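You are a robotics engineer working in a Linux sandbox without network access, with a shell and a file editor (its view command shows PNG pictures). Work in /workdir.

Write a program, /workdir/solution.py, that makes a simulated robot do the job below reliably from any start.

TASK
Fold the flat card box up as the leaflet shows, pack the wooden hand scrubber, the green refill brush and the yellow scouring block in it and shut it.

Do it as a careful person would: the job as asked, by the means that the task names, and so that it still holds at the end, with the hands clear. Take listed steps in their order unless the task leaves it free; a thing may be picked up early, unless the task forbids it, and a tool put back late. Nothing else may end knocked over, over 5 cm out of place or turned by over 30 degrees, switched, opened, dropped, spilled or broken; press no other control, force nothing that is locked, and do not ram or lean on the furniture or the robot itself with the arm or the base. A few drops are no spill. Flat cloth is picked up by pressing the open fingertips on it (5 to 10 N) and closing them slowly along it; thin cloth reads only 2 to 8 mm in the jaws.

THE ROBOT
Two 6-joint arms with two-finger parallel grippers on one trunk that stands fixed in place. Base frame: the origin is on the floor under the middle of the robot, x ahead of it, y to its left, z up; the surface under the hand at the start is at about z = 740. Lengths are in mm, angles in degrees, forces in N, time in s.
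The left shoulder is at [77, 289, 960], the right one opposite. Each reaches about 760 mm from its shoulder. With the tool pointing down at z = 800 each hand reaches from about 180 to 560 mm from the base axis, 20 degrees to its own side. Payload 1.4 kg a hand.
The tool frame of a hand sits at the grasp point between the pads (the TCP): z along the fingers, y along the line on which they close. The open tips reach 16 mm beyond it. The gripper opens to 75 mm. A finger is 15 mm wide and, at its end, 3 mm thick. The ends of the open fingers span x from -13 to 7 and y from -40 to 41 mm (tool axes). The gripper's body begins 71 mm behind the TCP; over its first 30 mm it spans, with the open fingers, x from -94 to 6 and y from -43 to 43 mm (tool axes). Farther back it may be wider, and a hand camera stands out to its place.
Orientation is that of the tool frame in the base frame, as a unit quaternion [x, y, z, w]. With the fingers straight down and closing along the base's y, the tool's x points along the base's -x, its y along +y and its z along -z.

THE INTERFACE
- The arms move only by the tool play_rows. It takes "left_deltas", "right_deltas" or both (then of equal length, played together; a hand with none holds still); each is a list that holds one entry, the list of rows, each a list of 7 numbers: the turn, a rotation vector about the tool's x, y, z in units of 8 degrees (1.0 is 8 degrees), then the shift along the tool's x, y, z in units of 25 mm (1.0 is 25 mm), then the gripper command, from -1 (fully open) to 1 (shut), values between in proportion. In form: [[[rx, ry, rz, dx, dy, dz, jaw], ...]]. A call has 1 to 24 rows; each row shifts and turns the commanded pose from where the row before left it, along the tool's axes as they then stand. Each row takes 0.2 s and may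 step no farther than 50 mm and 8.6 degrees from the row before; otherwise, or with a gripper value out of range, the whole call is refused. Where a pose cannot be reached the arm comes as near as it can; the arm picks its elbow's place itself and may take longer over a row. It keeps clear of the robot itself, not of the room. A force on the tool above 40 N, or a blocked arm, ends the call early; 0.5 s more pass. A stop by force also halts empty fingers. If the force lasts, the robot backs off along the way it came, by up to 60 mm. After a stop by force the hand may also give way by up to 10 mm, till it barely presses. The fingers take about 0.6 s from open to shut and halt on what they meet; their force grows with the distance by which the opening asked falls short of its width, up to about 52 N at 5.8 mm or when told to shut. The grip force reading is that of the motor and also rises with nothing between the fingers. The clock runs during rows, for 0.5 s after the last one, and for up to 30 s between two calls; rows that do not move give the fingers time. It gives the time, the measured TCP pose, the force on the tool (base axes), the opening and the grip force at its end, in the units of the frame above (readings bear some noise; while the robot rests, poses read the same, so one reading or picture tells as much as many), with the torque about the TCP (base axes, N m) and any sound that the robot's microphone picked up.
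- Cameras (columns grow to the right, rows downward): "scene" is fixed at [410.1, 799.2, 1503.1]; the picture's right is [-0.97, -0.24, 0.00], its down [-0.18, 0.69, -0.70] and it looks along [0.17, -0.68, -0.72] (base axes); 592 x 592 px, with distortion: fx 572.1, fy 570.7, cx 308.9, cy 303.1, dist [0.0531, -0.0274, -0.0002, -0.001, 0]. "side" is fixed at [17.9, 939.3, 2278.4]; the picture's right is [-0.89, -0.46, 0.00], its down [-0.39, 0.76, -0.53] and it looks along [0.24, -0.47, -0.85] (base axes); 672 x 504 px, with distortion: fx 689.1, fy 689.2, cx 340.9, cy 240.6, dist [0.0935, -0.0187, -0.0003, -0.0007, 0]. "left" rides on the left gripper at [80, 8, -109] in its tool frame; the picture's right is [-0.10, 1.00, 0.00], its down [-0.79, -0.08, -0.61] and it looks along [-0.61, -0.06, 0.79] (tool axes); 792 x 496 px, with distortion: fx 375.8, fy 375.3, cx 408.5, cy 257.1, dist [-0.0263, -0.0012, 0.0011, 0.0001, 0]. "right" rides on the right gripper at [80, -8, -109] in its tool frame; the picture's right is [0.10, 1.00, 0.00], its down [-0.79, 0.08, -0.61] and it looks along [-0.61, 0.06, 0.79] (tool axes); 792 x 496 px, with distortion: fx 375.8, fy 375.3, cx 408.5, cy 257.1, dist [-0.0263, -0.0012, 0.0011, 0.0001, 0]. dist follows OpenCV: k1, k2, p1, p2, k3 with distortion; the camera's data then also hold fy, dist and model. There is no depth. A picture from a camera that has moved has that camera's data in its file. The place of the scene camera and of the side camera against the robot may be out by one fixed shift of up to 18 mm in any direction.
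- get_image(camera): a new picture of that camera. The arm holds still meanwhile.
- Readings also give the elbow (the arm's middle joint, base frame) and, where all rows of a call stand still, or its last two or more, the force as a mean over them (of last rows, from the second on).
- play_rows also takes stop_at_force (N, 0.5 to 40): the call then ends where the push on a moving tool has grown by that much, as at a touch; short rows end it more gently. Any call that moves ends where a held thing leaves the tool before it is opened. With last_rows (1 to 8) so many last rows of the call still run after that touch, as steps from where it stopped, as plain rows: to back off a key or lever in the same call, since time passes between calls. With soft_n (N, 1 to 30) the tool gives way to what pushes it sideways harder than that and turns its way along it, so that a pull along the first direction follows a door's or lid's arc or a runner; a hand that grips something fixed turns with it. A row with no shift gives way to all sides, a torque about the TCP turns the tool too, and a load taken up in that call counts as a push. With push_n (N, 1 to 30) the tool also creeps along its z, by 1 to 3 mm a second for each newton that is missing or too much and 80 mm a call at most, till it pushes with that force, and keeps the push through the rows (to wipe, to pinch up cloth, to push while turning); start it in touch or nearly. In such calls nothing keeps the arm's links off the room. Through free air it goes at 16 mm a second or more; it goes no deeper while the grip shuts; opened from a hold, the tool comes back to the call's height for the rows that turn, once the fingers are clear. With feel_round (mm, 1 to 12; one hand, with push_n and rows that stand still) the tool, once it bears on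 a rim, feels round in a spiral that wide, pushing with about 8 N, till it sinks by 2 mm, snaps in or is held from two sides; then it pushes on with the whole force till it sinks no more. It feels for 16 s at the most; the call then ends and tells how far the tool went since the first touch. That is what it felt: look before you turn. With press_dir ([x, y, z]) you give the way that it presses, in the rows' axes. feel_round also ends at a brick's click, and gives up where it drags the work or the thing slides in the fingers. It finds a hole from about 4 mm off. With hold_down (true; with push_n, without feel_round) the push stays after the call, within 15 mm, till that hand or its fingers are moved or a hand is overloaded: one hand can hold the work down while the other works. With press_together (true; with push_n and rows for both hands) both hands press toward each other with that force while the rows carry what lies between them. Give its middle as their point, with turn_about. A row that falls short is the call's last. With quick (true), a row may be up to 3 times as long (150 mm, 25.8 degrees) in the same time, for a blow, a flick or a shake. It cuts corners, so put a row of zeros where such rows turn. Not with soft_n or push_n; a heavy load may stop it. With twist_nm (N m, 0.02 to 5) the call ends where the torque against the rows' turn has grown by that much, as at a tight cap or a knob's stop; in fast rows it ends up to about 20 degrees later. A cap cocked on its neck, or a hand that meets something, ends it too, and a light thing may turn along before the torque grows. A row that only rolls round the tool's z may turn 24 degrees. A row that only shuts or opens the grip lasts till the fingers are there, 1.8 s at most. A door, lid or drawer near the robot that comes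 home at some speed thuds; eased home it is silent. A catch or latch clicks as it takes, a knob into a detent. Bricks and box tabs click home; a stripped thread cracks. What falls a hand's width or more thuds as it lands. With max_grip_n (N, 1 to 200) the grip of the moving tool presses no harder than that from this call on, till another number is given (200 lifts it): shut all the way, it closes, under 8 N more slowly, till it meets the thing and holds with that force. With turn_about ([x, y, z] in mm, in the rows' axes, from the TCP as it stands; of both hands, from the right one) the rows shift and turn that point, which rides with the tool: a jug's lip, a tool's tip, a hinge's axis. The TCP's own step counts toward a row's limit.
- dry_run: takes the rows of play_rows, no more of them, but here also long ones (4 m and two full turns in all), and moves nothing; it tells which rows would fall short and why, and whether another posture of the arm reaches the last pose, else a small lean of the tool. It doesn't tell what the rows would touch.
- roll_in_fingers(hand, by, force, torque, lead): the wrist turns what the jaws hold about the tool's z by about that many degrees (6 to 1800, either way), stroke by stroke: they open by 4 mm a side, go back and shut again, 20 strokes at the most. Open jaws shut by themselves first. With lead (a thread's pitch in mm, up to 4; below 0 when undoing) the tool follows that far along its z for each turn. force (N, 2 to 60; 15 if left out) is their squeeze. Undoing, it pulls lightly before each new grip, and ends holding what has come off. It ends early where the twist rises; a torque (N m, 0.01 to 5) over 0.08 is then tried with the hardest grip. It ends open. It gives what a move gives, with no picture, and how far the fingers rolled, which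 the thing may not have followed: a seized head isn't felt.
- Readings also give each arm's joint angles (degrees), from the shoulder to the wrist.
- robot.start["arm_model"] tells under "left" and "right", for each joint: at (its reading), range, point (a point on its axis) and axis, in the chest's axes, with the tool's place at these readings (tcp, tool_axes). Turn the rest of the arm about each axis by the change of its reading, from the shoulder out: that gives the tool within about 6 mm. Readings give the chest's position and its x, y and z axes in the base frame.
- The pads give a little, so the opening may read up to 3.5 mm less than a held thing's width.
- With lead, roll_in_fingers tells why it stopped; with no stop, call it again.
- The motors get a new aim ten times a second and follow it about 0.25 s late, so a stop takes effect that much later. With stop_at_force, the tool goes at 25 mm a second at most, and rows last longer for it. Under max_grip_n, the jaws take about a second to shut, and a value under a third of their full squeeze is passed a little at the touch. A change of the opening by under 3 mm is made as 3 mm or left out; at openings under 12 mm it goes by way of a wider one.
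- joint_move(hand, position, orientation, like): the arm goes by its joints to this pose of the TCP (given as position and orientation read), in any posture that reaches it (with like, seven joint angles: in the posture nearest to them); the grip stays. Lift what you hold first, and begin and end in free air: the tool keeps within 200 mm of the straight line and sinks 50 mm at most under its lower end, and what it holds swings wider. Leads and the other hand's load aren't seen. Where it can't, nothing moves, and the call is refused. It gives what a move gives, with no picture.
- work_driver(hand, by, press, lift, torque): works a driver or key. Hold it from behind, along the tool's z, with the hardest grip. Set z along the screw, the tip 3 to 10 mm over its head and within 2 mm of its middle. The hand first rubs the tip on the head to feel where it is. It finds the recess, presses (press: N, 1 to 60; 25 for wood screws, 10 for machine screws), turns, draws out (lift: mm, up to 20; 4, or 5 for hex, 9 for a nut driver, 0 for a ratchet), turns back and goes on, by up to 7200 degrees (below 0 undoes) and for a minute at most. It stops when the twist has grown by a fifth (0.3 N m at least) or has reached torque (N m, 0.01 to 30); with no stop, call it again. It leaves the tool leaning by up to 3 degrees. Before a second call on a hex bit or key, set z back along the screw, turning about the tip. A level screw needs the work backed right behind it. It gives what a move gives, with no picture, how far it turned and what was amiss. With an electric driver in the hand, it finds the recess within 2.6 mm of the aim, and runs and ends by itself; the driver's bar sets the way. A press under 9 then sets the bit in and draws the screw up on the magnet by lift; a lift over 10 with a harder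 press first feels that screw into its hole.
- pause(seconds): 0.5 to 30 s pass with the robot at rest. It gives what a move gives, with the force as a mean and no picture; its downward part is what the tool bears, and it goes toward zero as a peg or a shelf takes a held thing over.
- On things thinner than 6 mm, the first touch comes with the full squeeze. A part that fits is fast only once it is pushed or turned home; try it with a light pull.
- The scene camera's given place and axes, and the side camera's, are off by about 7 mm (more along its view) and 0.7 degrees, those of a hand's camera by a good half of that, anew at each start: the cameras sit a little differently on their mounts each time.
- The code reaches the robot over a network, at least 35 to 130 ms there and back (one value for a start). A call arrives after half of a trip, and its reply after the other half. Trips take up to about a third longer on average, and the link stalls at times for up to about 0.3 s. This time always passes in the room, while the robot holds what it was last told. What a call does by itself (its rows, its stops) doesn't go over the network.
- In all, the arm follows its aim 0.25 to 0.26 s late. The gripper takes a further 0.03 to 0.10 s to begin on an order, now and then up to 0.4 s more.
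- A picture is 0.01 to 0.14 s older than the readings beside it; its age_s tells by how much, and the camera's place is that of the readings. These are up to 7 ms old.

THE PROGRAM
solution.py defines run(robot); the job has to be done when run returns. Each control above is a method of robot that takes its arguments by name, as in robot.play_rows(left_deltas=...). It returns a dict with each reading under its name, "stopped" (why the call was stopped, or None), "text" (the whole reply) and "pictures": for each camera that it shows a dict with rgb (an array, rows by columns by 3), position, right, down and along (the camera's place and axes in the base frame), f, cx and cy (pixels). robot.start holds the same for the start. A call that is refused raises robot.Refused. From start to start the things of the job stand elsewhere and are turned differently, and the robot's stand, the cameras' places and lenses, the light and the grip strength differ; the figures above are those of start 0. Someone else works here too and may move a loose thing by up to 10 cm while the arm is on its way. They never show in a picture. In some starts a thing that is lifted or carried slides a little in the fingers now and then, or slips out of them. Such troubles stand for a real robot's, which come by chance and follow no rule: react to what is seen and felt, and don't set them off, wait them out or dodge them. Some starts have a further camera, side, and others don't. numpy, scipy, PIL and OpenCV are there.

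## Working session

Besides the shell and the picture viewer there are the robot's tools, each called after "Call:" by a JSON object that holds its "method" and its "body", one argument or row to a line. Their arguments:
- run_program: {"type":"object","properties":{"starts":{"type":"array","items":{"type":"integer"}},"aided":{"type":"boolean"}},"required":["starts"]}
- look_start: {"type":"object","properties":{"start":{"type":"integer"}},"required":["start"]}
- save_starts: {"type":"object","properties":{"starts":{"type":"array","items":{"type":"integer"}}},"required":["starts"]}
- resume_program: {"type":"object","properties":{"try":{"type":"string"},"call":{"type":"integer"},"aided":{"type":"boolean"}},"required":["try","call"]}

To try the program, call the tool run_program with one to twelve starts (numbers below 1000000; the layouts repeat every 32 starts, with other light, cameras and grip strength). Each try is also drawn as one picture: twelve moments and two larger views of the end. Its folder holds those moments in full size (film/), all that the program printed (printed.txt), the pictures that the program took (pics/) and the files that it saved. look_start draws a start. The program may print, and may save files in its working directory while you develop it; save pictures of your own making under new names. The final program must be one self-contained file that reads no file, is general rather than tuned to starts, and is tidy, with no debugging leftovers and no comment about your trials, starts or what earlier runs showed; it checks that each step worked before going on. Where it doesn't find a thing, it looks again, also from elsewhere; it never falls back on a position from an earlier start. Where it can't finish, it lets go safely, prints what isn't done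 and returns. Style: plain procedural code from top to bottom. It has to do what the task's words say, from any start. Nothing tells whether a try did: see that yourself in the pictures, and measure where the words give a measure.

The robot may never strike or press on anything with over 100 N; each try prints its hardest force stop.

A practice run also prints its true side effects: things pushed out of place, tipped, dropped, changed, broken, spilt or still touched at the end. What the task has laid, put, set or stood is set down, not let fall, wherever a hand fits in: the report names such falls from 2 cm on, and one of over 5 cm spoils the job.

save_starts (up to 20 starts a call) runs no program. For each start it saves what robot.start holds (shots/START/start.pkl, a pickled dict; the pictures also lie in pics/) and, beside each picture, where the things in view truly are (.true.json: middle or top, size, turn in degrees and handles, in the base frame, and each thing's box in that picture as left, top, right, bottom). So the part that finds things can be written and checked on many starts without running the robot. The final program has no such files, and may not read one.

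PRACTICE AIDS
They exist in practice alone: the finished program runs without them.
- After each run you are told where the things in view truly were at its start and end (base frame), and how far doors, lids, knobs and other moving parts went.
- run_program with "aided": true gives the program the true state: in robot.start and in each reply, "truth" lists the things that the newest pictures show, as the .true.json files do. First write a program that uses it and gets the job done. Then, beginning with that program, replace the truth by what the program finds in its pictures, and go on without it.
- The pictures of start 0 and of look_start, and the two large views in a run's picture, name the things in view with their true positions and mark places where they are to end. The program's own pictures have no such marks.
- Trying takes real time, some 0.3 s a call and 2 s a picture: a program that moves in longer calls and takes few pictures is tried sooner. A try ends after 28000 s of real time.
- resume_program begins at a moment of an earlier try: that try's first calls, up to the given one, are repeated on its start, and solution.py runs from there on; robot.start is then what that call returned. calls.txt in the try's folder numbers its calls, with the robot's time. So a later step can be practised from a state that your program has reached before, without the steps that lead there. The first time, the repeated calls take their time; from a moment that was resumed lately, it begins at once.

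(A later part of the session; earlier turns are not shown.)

```bash
cd /workdir; cat > ov.py <<'E'
import json,glob,pickle
for s in range(32):
    T={}
    for f in glob.glob(f'shots/{s}/pics/*.true.json'):
        for t in json.load(open(f))['things']: T[t['name']]=t
    d=pickle.load(open(f'shots/{s}/start.pkl','rb'))
    print(s,list(d['pictures']),d['left_position'],d['right_position'],d['chest position'])
    for n,t in T.items():
        if 'moves' not in t: print('    ',n,t.get('centre',t.get('top')),t['size'],t['yaw'])
    print('    ',[n.replace('flat card box ','') for n,t in T.items() if 'moves' in t])
E
python3 ov.py | head -230
```

```text
0 ['scene', 'right', 'left', 'side'] [321.3, 96.9, 953.0] [355.7, -167.7, 952.8] [-0.1, -0.1, 960.0]
     flat card box [530.0, 149.0, 741.0] [193.0, 153.0, 3.0] 33.0
     wooden hand scrubber [359.0, -213.0, 754.0] [80.0, 32.0, 20.0] -93.0
     flat card box inside [529.0, 150.0, 743.0] [166.0, 116.0] 33.0
     green refill brush [443.0, -227.0, 754.0] [49.0, 49.0, 20.0] 83.0
     yellow scouring block [527.0, -235.0, 754.0] [75.0, 45.0, 20.0] -100.0
     grey order tray [443.0, -224.0, 746.0] [125.0, 280.0, 12.0] -97.0
     ['left back ear', 'left side', 'left lid wing', 'left front ear', 'back wall', 'lid', 'front wall', 'wall top', 'lid flap', 'inner wall']
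1 ['scene', 'right', 'left', 'side'] [266.1, 50.4, 954.5] [330.5, -318.9, 951.9] [0.0, 0.0, 960.1]
     flat card box [381.0, 70.0, 741.0] [193.0, 153.0, 3.0] -10.0
     wooden hand scrubber [472.0, -235.0, 754.0] [80.0, 32.0, 20.0] 102.0
     flat card box inside [382.0, 71.0, 743.0] [166.0, 116.0] -10.0
     green refill brush [388.0, -244.0, 754.0] [49.0, 49.0, 20.0] -82.0
     yellow scouring block [304.0, -259.0, 754.0] [75.0, 45.0, 20.0] 95.0
     grey order tray [388.0, -247.0, 746.0] [125.0, 280.0, 12.0] 98.0
     ['left side', 'left front ear', 'front wall', 'left back ear', 'wall top', 'inner wall', 'back wall', 'right side', 'left lid wing', 'right front ear']
2 ['scene', 'right', 'left', 'side'] [299.6, 150.5, 1006.8] [364.8, -212.1, 952.7] [-0.1, 0.1, 960.0]
     flat card box [436.0, 205.0, 741.0] [193.0, 153.0, 3.0] -76.0
     wooden hand scrubber [557.0, -82.0, 754.0] [80.0, 32.0, 20.0] 180.0
     flat card box inside [437.0, 205.0, 743.0] [166.0, 116.0] -76.0
     green refill brush [548.0, -166.0, 754.0] [49.0, 49.0, 20.0] -4.0
     yellow scouring block [545.0, -251.0, 754.0] [75.0, 45.0, 20.0] 173.0
     grey order tray [551.0, -167.0, 746.0] [125.0, 280.0, 12.0] 176.0
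     ['wall top', 'inner wall', 'front wall', 'right front ear', 'left front ear', 'right side', 'left side', 'back wall', 'right back ear', 'left back ear']
3 ['scene', 'right', 'left', 'side'] [292.7, 164.4, 991.8] [319.9, -93.1, 953.4] [0.1, 0.0, 960.2]
     flat card box [431.0, 230.0, 741.0] [193.0, 153.0, 3.0] -43.0
     wooden hand scrubber [357.0, -82.0, 754.0] [80.0, 32.0, 20.0] -102.0
     flat card box inside [432.0, 232.0, 743.0] [166.0, 116.0] -43.0
     green refill brush [438.0, -109.0, 754.0] [49.0, 49.0, 20.0] 74.0
     yellow scouring block [520.0, -130.0, 754.0] [75.0, 45.0, 20.0] -109.0
     grey order tray [439.0, -106.0, 746.0] [125.0, 280.0, 12.0] -106.0
     ['wall top', 'inner wall', 'front wall', 'left front ear', 'left side', 'right front ear', 'right side', 'back wall', 'left back ear', 'right back ear']
4 ['scene', 'right', 'left', 'side'] [345.5, 192.6, 951.2] [344.1, -498.5, 953.5] [-0.1, -0.1, 959.8]
     flat card box [416.0, 210.0, 741.0] [193.0, 153.0, 3.0] -59.0
     wooden hand scrubber [518.0, -73.0, 754.0] [80.0, 32.0, 20.0] 140.0
     flat card box inside [418.0, 211.0, 743.0] [166.0, 116.0] -59.0
     green refill brush [457.0, -132.0, 754.0] [49.0, 49.0, 20.0] -44.0
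     yellow scouring block [400.0, -195.0, 754.0] [75.0, 45.0, 20.0] 133.0
     ['front wall', 'wall top', 'inner wall', 'left front ear', 'left side', 'right front ear', 'right side', 'back wall', 'left back ear', 'right back ear', 'lid']
5 ['scene', 'right', 'left', 'side'] [358.4, 168.5, 952.2] [262.3, -462.1, 978.2] [0.1, -0.0, 959.8]
     flat card box [459.0, 168.0, 741.0] [193.0, 153.0, 3.0] -70.0
     wooden hand scrubber [657.0, -171.0, 754.0] [80.0, 32.0, 20.0] 50.0
     flat card box inside [460.0, 169.0, 743.0] [166.0, 116.0] -70.0
     green refill brush [598.0, -110.0, 754.0] [49.0, 49.0, 20.0] -134.0
     yellow scouring block [535.0, -53.0, 754.0] [75.0, 45.0, 20.0] 43.0
     ['front wall', 'wall top', 'inner wall', 'left front ear', 'left side', 'right front ear', 'right side', 'back wall', 'left back ear', 'right back ear', 'lid']
6 ['scene', 'right', 'left', 'side'] [272.2, 31.0, 974.9] [272.4, -576.3, 953.8] [0.0, -0.1, 960.0]
     flat card box [534.0, 69.0, 741.0] [193.0, 153.0, 3.0] 44.0
     wooden hand scrubber [576.0, -315.0, 754.0] [80.0, 32.0, 20.0] 80.0
     flat card box inside [532.0, 70.0, 743.0] [166.0, 116.0] 44.0
     green refill brush [495.0, -292.0, 754.0] [49.0, 49.0, 20.0] -104.0
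     yellow scouring block [411.0, -275.0, 754.0] [75.0, 45.0, 20.0] 73.0
     grey order tray [494.0, -295.0, 746.0] [125.0, 280.0, 12.0] 76.0
     ['left back ear', 'left lid wing', 'left side', 'lid', 'back wall', 'lid flap', 'left front ear', 'right lid wing', 'front wall', 'right back ear']
7 ['scene', 'right', 'left', 'side'] [312.7, 111.7, 952.2] [321.6, -227.9, 983.2] [-0.0, 0.1, 959.9]
     flat card box [336.0, 131.0, 741.0] [193.0, 153.0, 3.0] -86.0
     wooden hand scrubber [352.0, -306.0, 754.0] [80.0, 32.0, 20.0] -40.0
     flat card box inside [338.0, 132.0, 743.0] [166.0, 116.0] -86.0
     green refill brush [413.0, -247.0, 754.0] [49.0, 49.0, 20.0] 136.0
     yellow scouring block [470.0, -183.0, 754.0] [75.0, 45.0, 20.0] -47.0
     grey order tray [411.0, -244.0, 746.0] [125.0, 280.0, 12.0] -44.0
     ['front wall', 'right side', 'wall top', 'back wall', 'right front ear', 'inner wall', 'left side', 'left front ear', 'right back ear', 'left back ear']
8 ['scene', 'right', 'left', 'side'] [373.5, 251.5, 953.1] [294.7, -408.6, 949.2] [0.1, -0.1, 960.0]
     flat card box [412.0, 329.0, 741.0] [193.0, 153.0, 3.0] -138.0
     wooden hand scrubber [524.0, -156.0, 754.0] [80.0, 32.0, 20.0] 63.0
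     flat card box inside [413.0, 327.0, 743.0] [166.0, 116.0] -138.0
     green refill brush [453.0, -110.0, 754.0] [49.0, 49.0, 20.0] -121.0
     yellow scouring block [378.0, -69.0, 754.0] [75.0, 45.0, 20.0] 56.0
     ['right side', 'right back ear', 'back wall', 'right front ear', 'front wall', 'right lid wing', 'wall top', 'lid', 'left side', 'inner wall', 'left back ear']
9 ['scene', 'right', 'left', 'side'] [288.0, 167.7, 1014.9] [301.7, -138.9, 977.1] [0.0, -0.0, 960.0]
     flat card box [371.0, 196.0, 741.0] [193.0, 153.0, 3.0] -87.0
     wooden hand scrubber [485.0, -87.0, 754.0] [80.0, 32.0, 20.0] 104.0
     flat card box inside [372.0, 196.0, 743.0] [166.0, 116.0] -87.0
     green refill brush [400.0, -99.0, 754.0] [49.0, 49.0, 20.0] -80.0
     yellow scouring block [317.0, -116.0, 754.0] [75.0, 45.0, 20.0] 97.0
     grey order tray [401.0, -102.0, 746.0] [125.0, 280.0, 12.0] 100.0
     ['front wall', 'wall top', 'inner wall', 'right front ear', 'right side', 'left front ear', 'left side', 'back wall', 'right back ear', 'left back ear']
10 ['scene', 'right', 'left', 'side'] [303.8, 125.7, 951.8] [288.3, -167.9, 1020.8] [0.1, 0.2, 960.1]
     flat card box [428.0, 147.0, 741.0] [193.0, 153.0, 3.0] -76.0
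     wooden hand scrubber [485.0, -145.0, 754.0] [80.0, 32.0, 20.0] -85.0
     flat card box inside [429.0, 147.0, 743.0] [166.0, 116.0] -76.0
     green refill brush [570.0, -147.0, 754.0] [49.0, 49.0, 20.0] 91.0
     yellow scouring block [655.0, -143.0, 754.0] [75.0, 45.0, 20.0] -92.0
     ['wall top', 'front wall', 'inner wall', 'right front ear', 'left front ear', 'right side', 'left side', 'back wall', 'right back ear', 'left back ear', 'lid']
11 ['scene', 'right', 'left', 'side'] [324.6, 87.4, 953.2] [296.5, -556.7, 955.2] [-0.1, 0.1, 960.1]
     flat card box [502.0, 122.0, 741.0] [193.0, 153.0, 3.0] 19.0
     wooden hand scrubber [596.0, -323.0, 754.0] [80.0, 32.0, 20.0] 45.0
     flat card box inside [502.0, 124.0, 743.0] [166.0, 116.0] 19.0
     green refill brush [543.0, -257.0, 754.0] [49.0, 49.0, 20.0] -139.0
     yellow scouring block [485.0, -194.0, 754.0] [75.0, 45.0, 20.0] 38.0
     ['left side', 'left back ear', 'left front ear', 'left lid wing', 'back wall', 'front wall', 'wall top', 'lid', 'inner wall', 'right side', 'right back ear']
12 ['scene', 'right', 'left', 'side'] [270.2, 43.1, 952.4] [295.7, -154.2, 998.0] [0.1, 0.0, 960.0]
     flat card box [370.0, 119.0, 741.0] [193.0, 153.0, 3.0] -96.0
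     wooden hand scrubber [410.0, -338.0, 754.0] [80.0, 32.0, 20.0] 14.0
     flat card box inside [372.0, 119.0, 743.0] [166.0, 116.0] -96.0
     green refill brush [397.0, -254.0, 754.0] [49.0, 49.0, 20.0] -170.0
     yellow scouring block [379.0, -171.0, 754.0] [75.0, 45.0, 20.0] 7.0
     grey order tray [395.0, -254.0, 746.0] [125.0, 280.0, 12.0] 10.0
     ['right front ear', 'front wall', 'right side', 'wall top', 'inner wall', 'right back ear', 'left front ear', 'back wall', 'left side', 'left back ear']
13 ['scene', 'right', 'left', 'side'] [278.0, 187.8, 1005.2] [268.5, -53.2, 1002.7] [-0.1, -0.1, 960.1]
     flat card box [330.0, 224.0, 741.0] [193.0, 153.0, 3.0] -112.0
     wooden hand scrubber [434.0, -106.0, 754.0] [80.0, 32.0, 20.0] 102.0
     flat card box inside [332.0, 224.0, 743.0] [166.0, 116.0] -112.0
     green refill brush [350.0, -116.0, 754.0] [49.0, 49.0, 20.0] -82.0
     yellow scouring block [266.0, -131.0, 754.0] [75.0, 45.0, 20.0] 95.0
     grey order tray [350.0, -119.0, 746.0] [125.0, 280.0, 12.0] 98.0
     ['right side', 'front wall', 'right front ear', 'wall top', 'inner wall', 'back wall', 'right back ear', 'left side', 'left front ear', 'right lid wing']
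14 ['scene', 'right', 'left', 'side'] [317.6, 95.3, 953.1] [347.6, -186.2, 953.1] [0.1, -0.1, 960.1]
     flat card box [431.0, 197.0, 741.0] [193.0, 153.0, 3.0] 25.0
     wooden hand scrubber [429.0, -173.0, 754.0] [80.0, 32.0, 20.0] -68.0
     flat card box inside [430.0, 198.0, 743.0] [166.0, 116.0] 25.0
     green refill brush [511.0, -150.0, 754.0] [49.0, 49.0, 20.0] 108.0
     yellow scouring block [591.0, -121.0, 754.0] [75.0, 45.0, 20.0] -75.0
     grey order tray [510.0, -147.0, 746.0] [125.0, 280.0, 12.0] -72.0
     ['left side', 'left front ear', 'left back ear', 'front wall', 'wall top', 'inner wall', 'back wall', 'left lid wing', 'right side', 'right front ear']
15 ['scene', 'right', 'left', 'side'] [312.9, 112.4, 953.2] [240.5, -488.2, 974.6] [0.1, 0.1, 960.2]
     flat card box [376.0, 213.0, 741.0] [193.0, 153.0, 3.0] -147.0
     wooden hand scrubber [324.0, -268.0, 754.0] [80.0, 32.0, 20.0] -58.0
     flat card box inside [376.0, 212.0, 743.0] [166.0, 116.0] -147.0
     green refill brush [400.0, -230.0, 754.0] [49.0, 49.0, 20.0] 118.0
     yellow scouring block [474.0, -187.0, 754.0] [75.0, 45.0, 20.0] -65.0
     ['right back ear', 'right side', 'back wall', 'right lid wing', 'right front ear', 'lid', 'front wall', 'wall top', 'left back ear', 'left side', 'inner wall']
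16 ['scene', 'right', 'left', 'side'] [321.7, 96.4, 952.8] [346.1, -186.4, 953.1] [0.0, -0.1, 960.2]
     flat card box [374.0, 175.0, 741.0] [193.0, 153.0, 3.0] -29.0
     wooden hand scrubber [548.0, -228.0, 754.0] [80.0, 32.0, 20.0] 21.0
     flat card box inside [374.0, 176.0, 743.0] [166.0, 116.0] -29.0
     green refill brush [527.0, -145.0, 754.0] [49.0, 49.0, 20.0] -163.0
     yellow scouring block [500.0, -65.0, 754.0] [75.0, 45.0, 20.0] 14.0
     grey order tray [524.0, -146.0, 746.0] [125.0, 280.0, 12.0] 17.0
     ['front wall', 'wall top', 'inner wall', 'left front ear', 'right front ear', 'left side', 'right side', 'back wall', 'left back ear', 'right back ear']
17 ['scene', 'right', 'left', 'side'] [315.3, 240.8, 979.2] [295.8, -404.3, 949.7] [-0.0, 0.0, 960.1]
     flat card box [447.0, 260.0, 741.0] [193.0, 153.0, 3.0] -84.0
     wooden hand scrubber [618.0, 11.0, 754.0] [80.0, 32.0, 20.0] 100.0
     flat card box inside [448.0, 260.0, 743.0] [166.0, 116.0] -84.0
     green refill brush [533.0, 6.0, 754.0] [49.0, 49.0, 20.0] -84.0
     yellow scouring block [449.0, -5.0, 754.0] [75.0, 45.0, 20.0] 93.0
     grey order tray [534.0, 3.0, 746.0] [125.0, 280.0, 12.0] 96.0
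     ['wall top', 'inner wall', 'front wall', 'right front ear', 'left front ear', 'right side', 'left side', 'back wall', 'right back ear', 'left back ear']
18 ['scene', 'right', 'left', 'side'] [312.7, 116.3, 952.8] [338.7, -199.0, 952.8] [-0.1, -0.3, 960.1]
     flat card box [332.0, 125.0, 741.0] [193.0, 153.0, 3.0] 16.0
     wooden hand scrubber [383.0, -206.0, 754.0] [80.0, 32.0, 20.0] 84.0
     flat card box inside [331.0, 126.0, 743.0] [166.0, 116.0] 16.0
     green refill brush [300.0, -188.0, 754.0] [49.0, 49.0, 20.0] -100.0
     yellow scouring block [215.0, -176.0, 754.0] [75.0, 45.0, 20.0] 77.0
     grey order tray [299.0, -191.0, 746.0] [125.0, 280.0, 12.0] 80.0
     ['front wall', 'left side', 'back wall', 'wall top', 'left front ear', 'right side', 'left back ear', 'inner wall', 'right front ear', 'right back ear']
19 ['scene', 'right', 'left', 'side'] [256.8, 94.0, 1007.3] [302.2, -140.6, 991.6] [0.0, 0.0, 959.9]
     flat card box [402.0, 225.0, 741.0] [193.0, 153.0, 3.0] -24.0
     wooden hand scrubber [345.0, -85.0, 754.0] [80.0, 32.0, 20.0] -163.0
     flat card box inside [403.0, 226.0, 743.0] [166.0, 116.0] -24.0
     green refill brush [362.0, -168.0, 754.0] [49.0, 49.0, 20.0] 13.0
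     yellow scouring block [384.0, -250.0, 754.0] [75.0, 45.0, 20.0] -170.0
     grey order tray [365.0, -168.0, 746.0] [125.0, 280.0, 12.0] -167.0
     ['inner wall', 'left front ear', 'wall top', 'front wall', 'left side', 'right front ear', 'right side', 'left back ear', 'back wall', 'right back ear']
20 ['scene', 'right', 'left', 'side'] [269.7, 45.6, 954.0] [335.3, -248.0, 977.3] [0.0, -0.1, 960.1]
     flat card box [424.0, 79.0, 741.0] [193.0, 153.0, 3.0] 26.0
     wooden hand scrubber [305.0, -216.0, 754.0] [80.0, 32.0, 20.0] -101.0
     flat card box inside [424.0, 81.0, 743.0] [166.0, 116.0] 26.0
     green refill brush [386.0, -241.0, 754.0] [49.0, 49.0, 20.0] 75.0
     yellow scouring block [469.0, -260.0, 754.0] [75.0, 45.0, 20.0] -108.0
     grey order tray [387.0, -238.0, 746.0] [125.0, 280.0, 12.0] -105.0
     ['left side', 'left back ear', 'left front ear', 'back wall', 'left lid wing', 'front wall', 'lid', 'wall top', 'inner wall', 'right side']
21 ['scene', 'right', 'left', 'side'] [259.0, 78.8, 986.2] [309.0, -122.0, 953.5] [-0.2, 0.0, 960.1]
     flat card box [329.0, 163.0, 741.0] [193.0, 153.0, 3.0] 25.0
     wooden hand scrubber [282.0, -288.0, 754.0] [80.0, 32.0, 20.0] 13.0
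     flat card box inside [328.0, 164.0, 743.0] [166.0, 116.0] 25.0
     green refill brush [272.0, -203.0, 754.0] [49.0, 49.0, 20.0] -171.0
     yellow scouring block [256.0, -120.0, 754.0] [75.0, 45.0, 20.0] 6.0
     grey order tray [269.0, -204.0, 746.0] [125.0, 280.0, 12.0] 9.0
     ['left side', 'left front ear', 'inner wall', 'front wall', 'wall top', 'left back ear', 'back wall', 'right side', 'right front ear', 'left lid wing']
22 ['scene', 'right', 'left', 'side'] [307.0, 127.4, 952.8] [256.2, -473.9, 1002.5] [0.1, 0.1, 960.1]
     flat card box [384.0, 117.0, 741.0] [193.0, 153.0, 3.0] -15.0
     wooden hand scrubber [403.0, -165.0, 754.0] [80.0, 32.0, 20.0] -83.0
     flat card box inside [384.0, 118.0, 743.0] [166.0, 116.0] -15.0
     green refill brush [489.0, -163.0, 754.0] [49.0, 49.0, 20.0] 93.0
     yellow scouring block [573.0, -155.0, 754.0] [75.0, 45.0, 20.0] -90.0
     ['left side', 'left front ear', 'front wall', 'left back ear', 'wall top', 'back wall', 'inner wall', 'right side', 'right front ear', 'left lid wing', 'lid']
23 ['scene', 'right', 'left', 'side'] [264.4, 62.7, 1003.4] [282.4, -177.5, 1006.7] [0.1, 0.0, 959.8]
     flat card box [474.0, 178.0, 741.0] [193.0, 153.0, 3.0] -13.0
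     wooden hand scrubber [616.0, -153.0, 754.0] [80.0, 32.0, 20.0] 120.0
     flat card box inside [475.0, 179.0, 743.0] [166.0, 116.0] -13.0
     green refill brush [539.0, -187.0, 754.0] [49.0, 49.0, 20.0] -64.0
     yellow scouring block [464.0, -227.0, 754.0] [75.0, 45.0, 20.0] 113.0
     grey order tray [540.0, -190.0, 746.0] [125.0, 280.0, 12.0] 116.0
     ['left front ear', 'left side', 'inner wall', 'wall top', 'front wall', 'left back ear', 'right front ear', 'back wall', 'right side']
24 ['scene', 'right', 'left', 'side'] [378.8, 187.3, 952.8] [278.1, -437.2, 973.6] [-0.1, 0.2, 960.0]
     flat card box [391.0, 246.0, 741.0] [193.0, 153.0, 3.0] -77.0
     wooden hand scrubber [596.0, -163.0, 754.0] [80.0, 32.0, 20.0] 81.0
     flat card box inside [393.0, 246.0, 743.0] [166.0, 116.0] -77.0
     green refill brush [514.0, -141.0, 754.0] [49.0, 49.0, 20.0] -103.0
     yellow scouring block [430.0, -124.0, 754.0] [75.0, 45.0, 20.0] 74.0
     ['right side', 'front wall', 'right front ear', 'wall top', 'back wall', 'inner wall', 'right back ear', 'left side', 'left front ear', 'left back ear', 'lid']
25 ['scene', 'right', 'left', 'side'] [254.0, 101.7, 1017.1] [251.7, -475.7, 999.9] [0.1, 0.1, 960.0]
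     flat card box [540.0, 195.0, 741.0] [193.0, 153.0, 3.0] 43.0
     wooden hand scrubber [683.0, -269.0, 754.0] [80.0, 32.0, 20.0] 97.0
     flat card box inside [539.0, 196.0, 743.0] [166.0, 116.0] 43.0
     green refill brush [598.0, -271.0, 754.0] [49.0, 49.0, 20.0] -87.0
     yellow scouring block [513.0, -279.0, 754.0] [75.0, 45.0, 20.0] 90.0
     ['left back ear', 'left lid wing', 'left side', 'back wall', 'left front ear', 'lid', 'lid flap', 'front wall']
26 ['scene', 'right', 'left', 'side'] [267.8, 53.0, 953.0] [308.3, -245.5, 980.2] [-0.1, 0.1, 960.0]
     flat card box [476.0, 72.0, 741.0] [193.0, 153.0, 3.0] 17.0
     wooden hand scrubber [387.0, -176.0, 754.0] [80.0, 32.0, 20.0] 151.0
     flat card box inside [476.0, 73.0, 743.0] [166.0, 116.0] 17.0
     green refill brush [339.0, -245.0, 754.0] [49.0, 49.0, 20.0] -33.0
     yellow scouring block [295.0, -318.0, 754.0] [75.0, 45.0, 20.0] 144.0
     grey order tray [341.0, -247.0, 746.0] [125.0, 280.0, 12.0] 147.0
     ['left side', 'left back ear', 'left front ear', 'left lid wing', 'back wall', 'lid', 'front wall', 'wall top', 'inner wall', 'lid flap']
27 ['scene', 'right', 'left', 'side'] [266.7, 60.8, 953.6] [298.2, -144.8, 1012.4] [0.2, 0.1, 960.0]
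     flat card box [346.0, 199.0, 741.0] [193.0, 153.0, 3.0] -9.0
     wooden hand scrubber [404.0, -106.0, 754.0] [80.0, 32.0, 20.0] 179.0
     flat card box inside [346.0, 200.0, 743.0] [166.0, 116.0] -9.0
     green refill brush [395.0, -190.0, 754.0] [49.0, 49.0, 20.0] -5.0
     yellow scouring block [391.0, -275.0, 754.0] [75.0, 45.0, 20.0] 172.0
     grey order tray [398.0, -190.0, 746.0] [125.0, 280.0, 12.0] 175.0
     ['wall top', 'inner wall', 'front wall', 'left front ear', 'left side', 'right front ear', 'right side', 'back wall', 'left back ear', 'right back ear']
28 ['scene', 'right', 'left', 'side'] [339.4, 203.2, 951.9] [311.9, -118.3, 952.1] [-0.1, -0.0, 959.9]
     flat card box [404.0, 239.0, 741.0] [193.0, 153.0, 3.0] -119.0
     wooden hand scrubber [504.0, -78.0, 754.0] [80.0, 32.0, 20.0] 137.0
     flat card box inside [405.0, 239.0, 743.0] [166.0, 116.0] -119.0
     green refill brush [440.0, -134.0, 754.0] [49.0, 49.0, 20.0] -47.0
     yellow scouring block [379.0, -193.0, 754.0] [75.0, 45.0, 20.0] 130.0
     grey order tray [442.0, -136.0, 746.0] [125.0, 280.0, 12.0] 133.0
     ['right side', 'right front ear', 'front wall', 'wall top', 'inner wall', 'right back ear', 'back wall', 'left side', 'left front ear', 'left back ear']
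29 ['scene', 'right', 'left', 'side'] [253.4, 101.3, 1012.1] [262.1, -465.0, 982.3] [0.1, -0.0, 960.1]
     flat card box [437.0, 203.0, 741.0] [193.0, 153.0, 3.0] -13.0
     wooden hand scrubber [566.0, -66.0, 754.0] [80.0, 32.0, 20.0] 156.0
     flat card box inside [437.0, 204.0, 743.0] [166.0, 116.0] -13.0
     green refill brush [524.0, -140.0, 754.0] [49.0, 49.0, 20.0] -28.0
     yellow scouring block [487.0, -216.0, 754.0] [75.0, 45.0, 20.0] 149.0
     ['left front ear', 'left side', 'wall top', 'inner wall', 'front wall', 'left back ear', 'right front ear', 'back wall', 'right side', 'left lid wing']
```

```bash
cd /workdir; python3 -c "
from PIL import Image
for k in range(2):
    W=Image.new('RGB',(4*444,4*444))
    for i in range(16):
        im=Image.open(f'shots/{16*k+i}/pics/000_scene.png').convert('RGB'); im.thumbnail((444,444))
        W.paste(im,((i%4)*444,(i//4)*444))
    W.save(f'/tmp/sheet{k}.png')
"
```

```text
(no output)
```

View /tmp/sheet0.png

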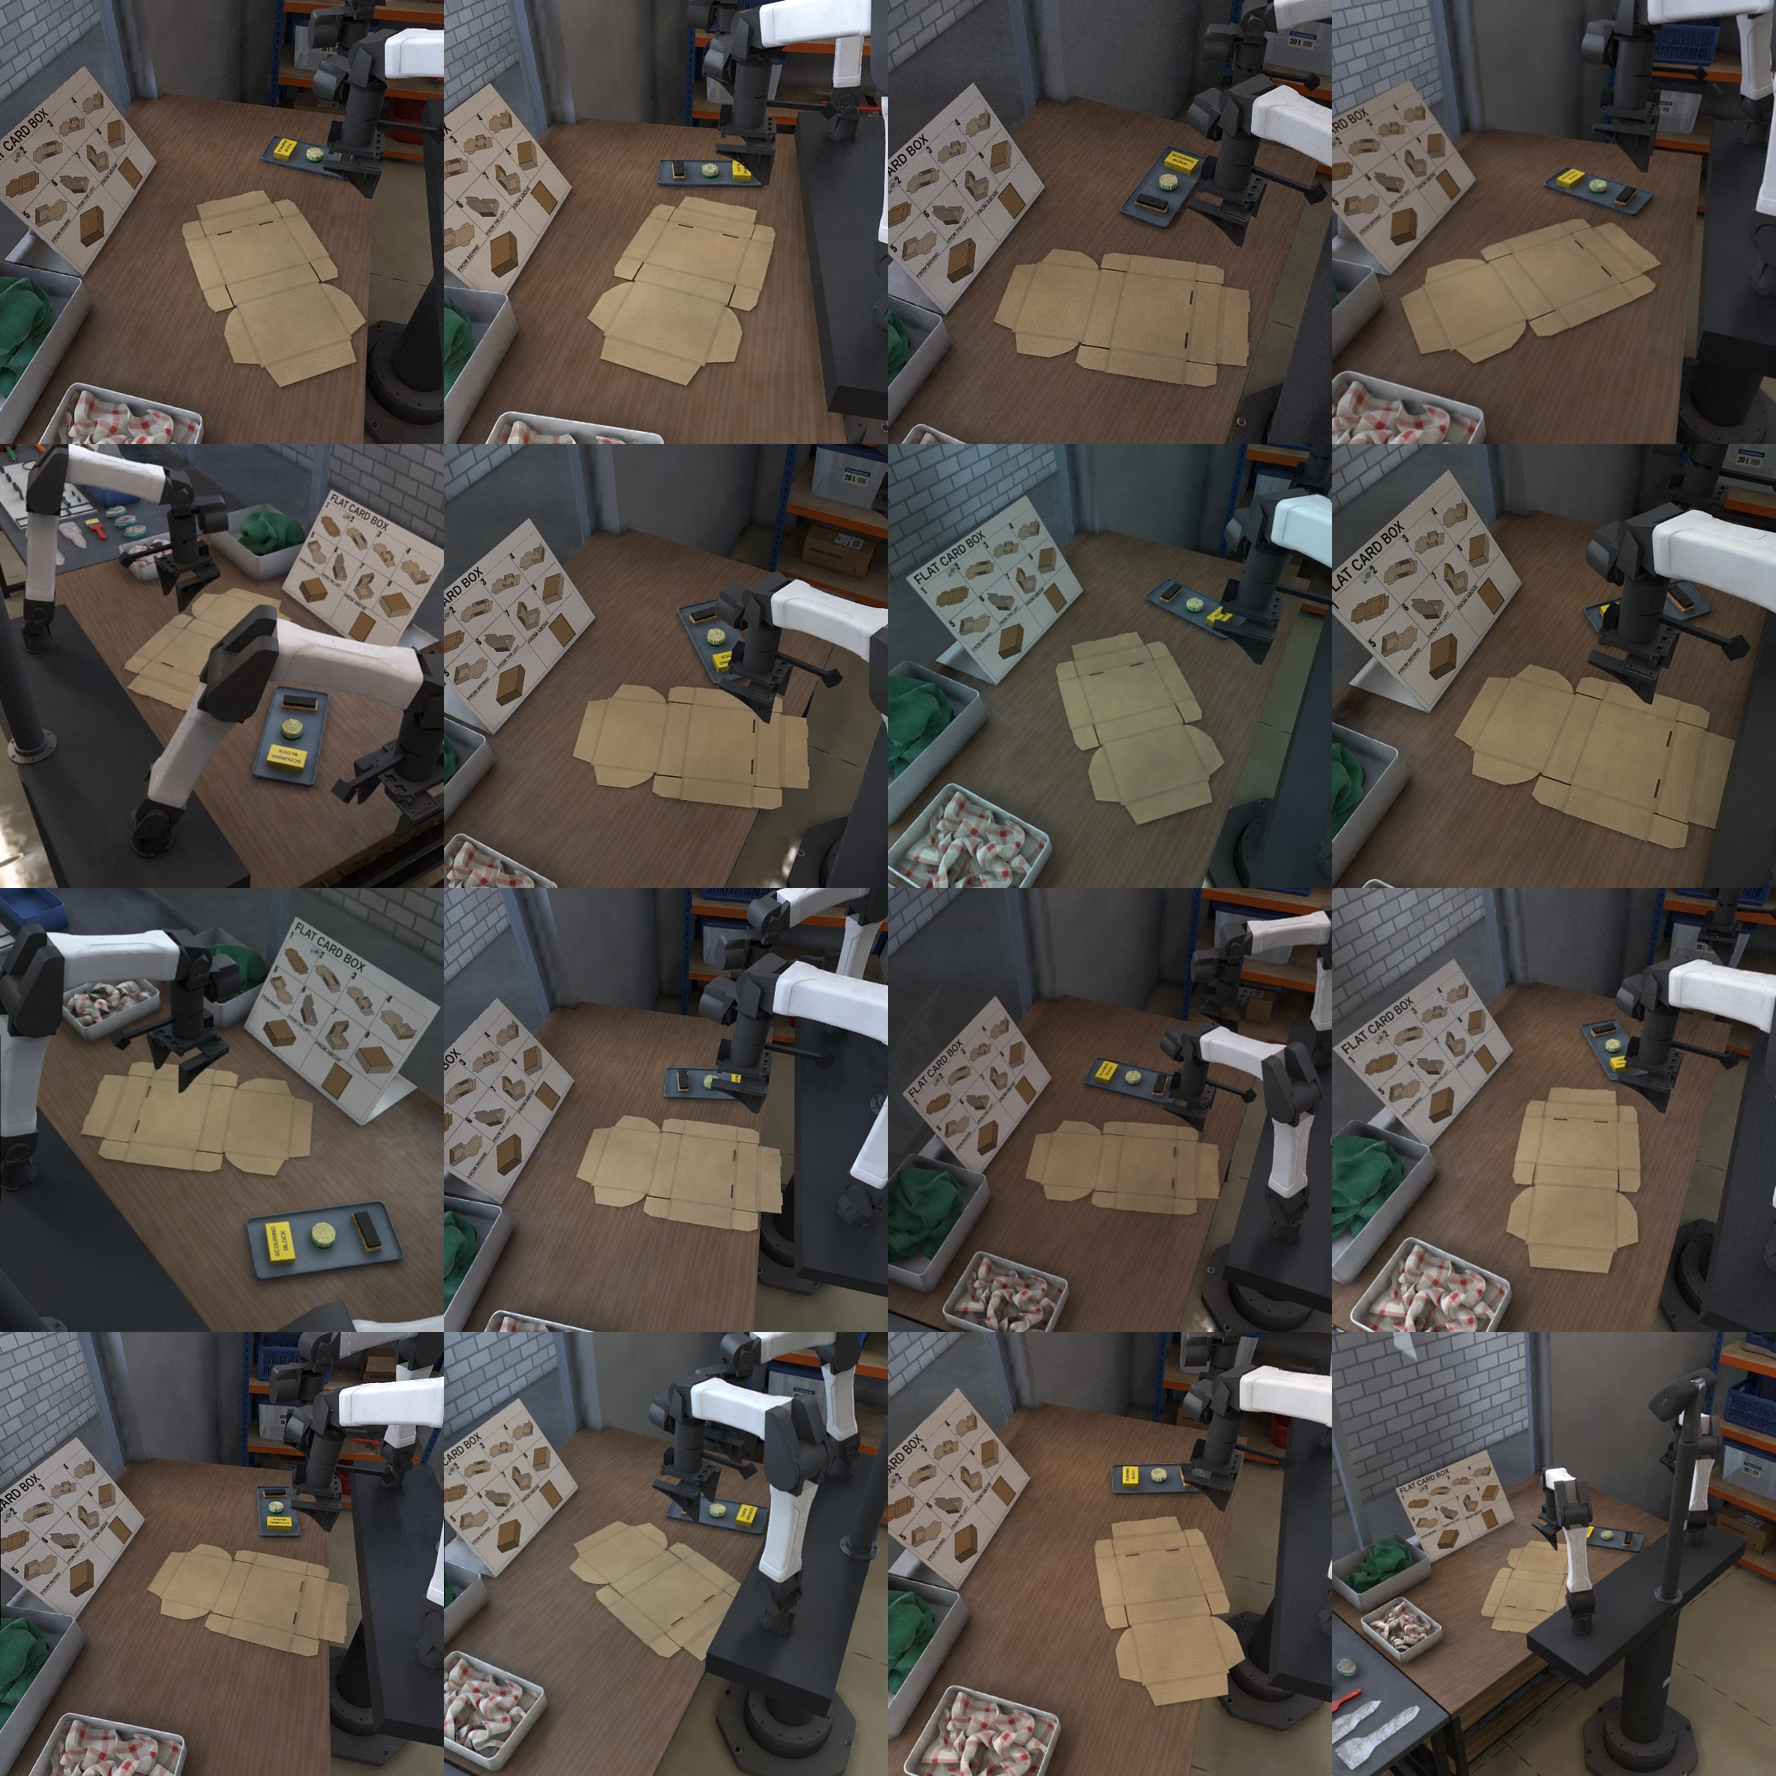

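View /tmp/sheet1.png

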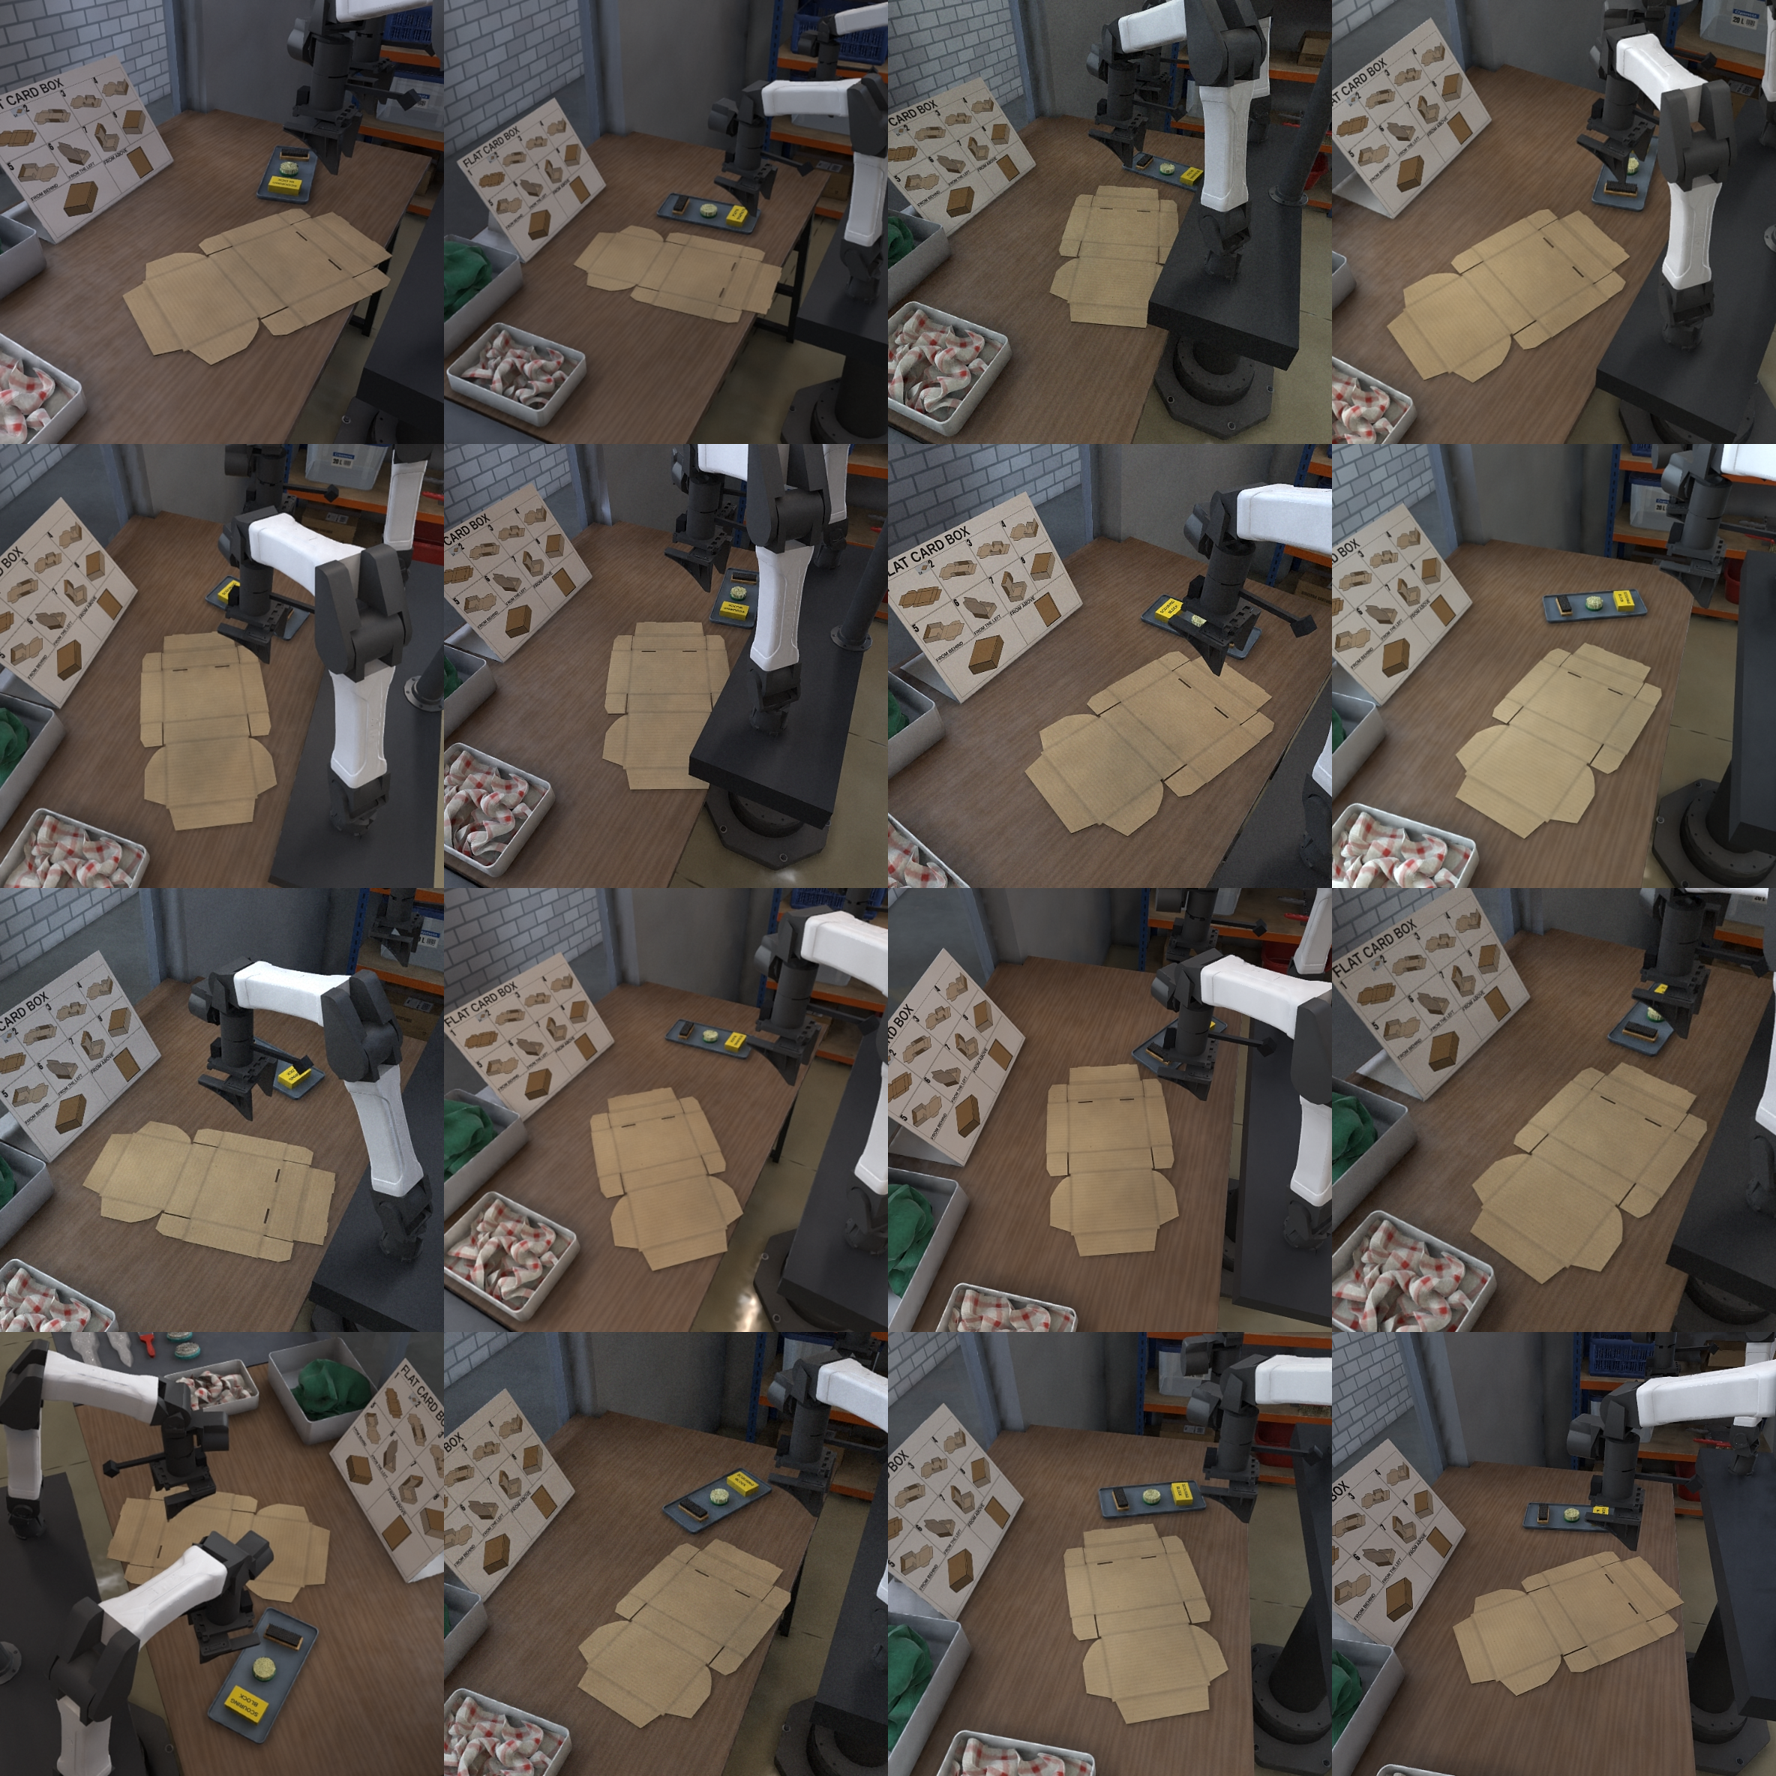

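```bash
cd /workdir; python3 ov.py | tail -14; python3 -c "
from PIL import Image
im=Image.open('shots/22/pics/000_scene.png').convert('RGB').crop((0,60,290,330)).resize((1450,1350),Image.LANCZOS); im.save('/tmp/a.png')
W=Image.new('RGB',(4*448,4*336))
for i in range(16):
    im=Image.open(f'shots/{i}/pics/000_side.png').convert('RGB'); im.thumbnail((448,336))
    W.paste(im,((i%4)*448,(i//4)*336))
W.save('/tmp/b.png')
"
```

```text
     flat card box [536.0, 151.0, 741.0] [193.0, 153.0, 3.0] 21.0
     wooden hand scrubber [617.0, -126.0, 754.0] [80.0, 32.0, 20.0] 113.0
     flat card box inside [536.0, 152.0, 743.0] [166.0, 116.0] 21.0
     green refill brush [535.0, -150.0, 754.0] [49.0, 49.0, 20.0] -71.0
     yellow scouring block [456.0, -180.0, 754.0] [75.0, 45.0, 20.0] 106.0
     grey order tray [536.0, -153.0, 746.0] [125.0, 280.0, 12.0] 109.0
     ['left side', 'left back ear', 'left front ear', 'left lid wing', 'back wall', 'front wall', 'wall top', 'inner wall', 'lid', 'right side']
31 ['scene', 'right', 'left', 'side'] [358.5, 167.3, 952.4] [268.5, -449.1, 1007.9] [0.1, 0.0, 960.0]
     flat card box [425.0, 184.0, 741.0] [193.0, 153.0, 3.0] -54.0
     wooden hand scrubber [617.0, -130.0, 754.0] [80.0, 32.0, 20.0] 100.0
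     flat card box inside [427.0, 185.0, 743.0] [166.0, 116.0] -54.0
     green refill brush [533.0, -135.0, 754.0] [49.0, 49.0, 20.0] -84.0
     yellow scouring block [448.0, -146.0, 754.0] [75.0, 45.0, 20.0] 93.0
     ['front wall', 'wall top', 'left front ear', 'inner wall', 'left side', 'right front ear', 'right side', 'back wall', 'left back ear', 'right back ear', 'lid']
```

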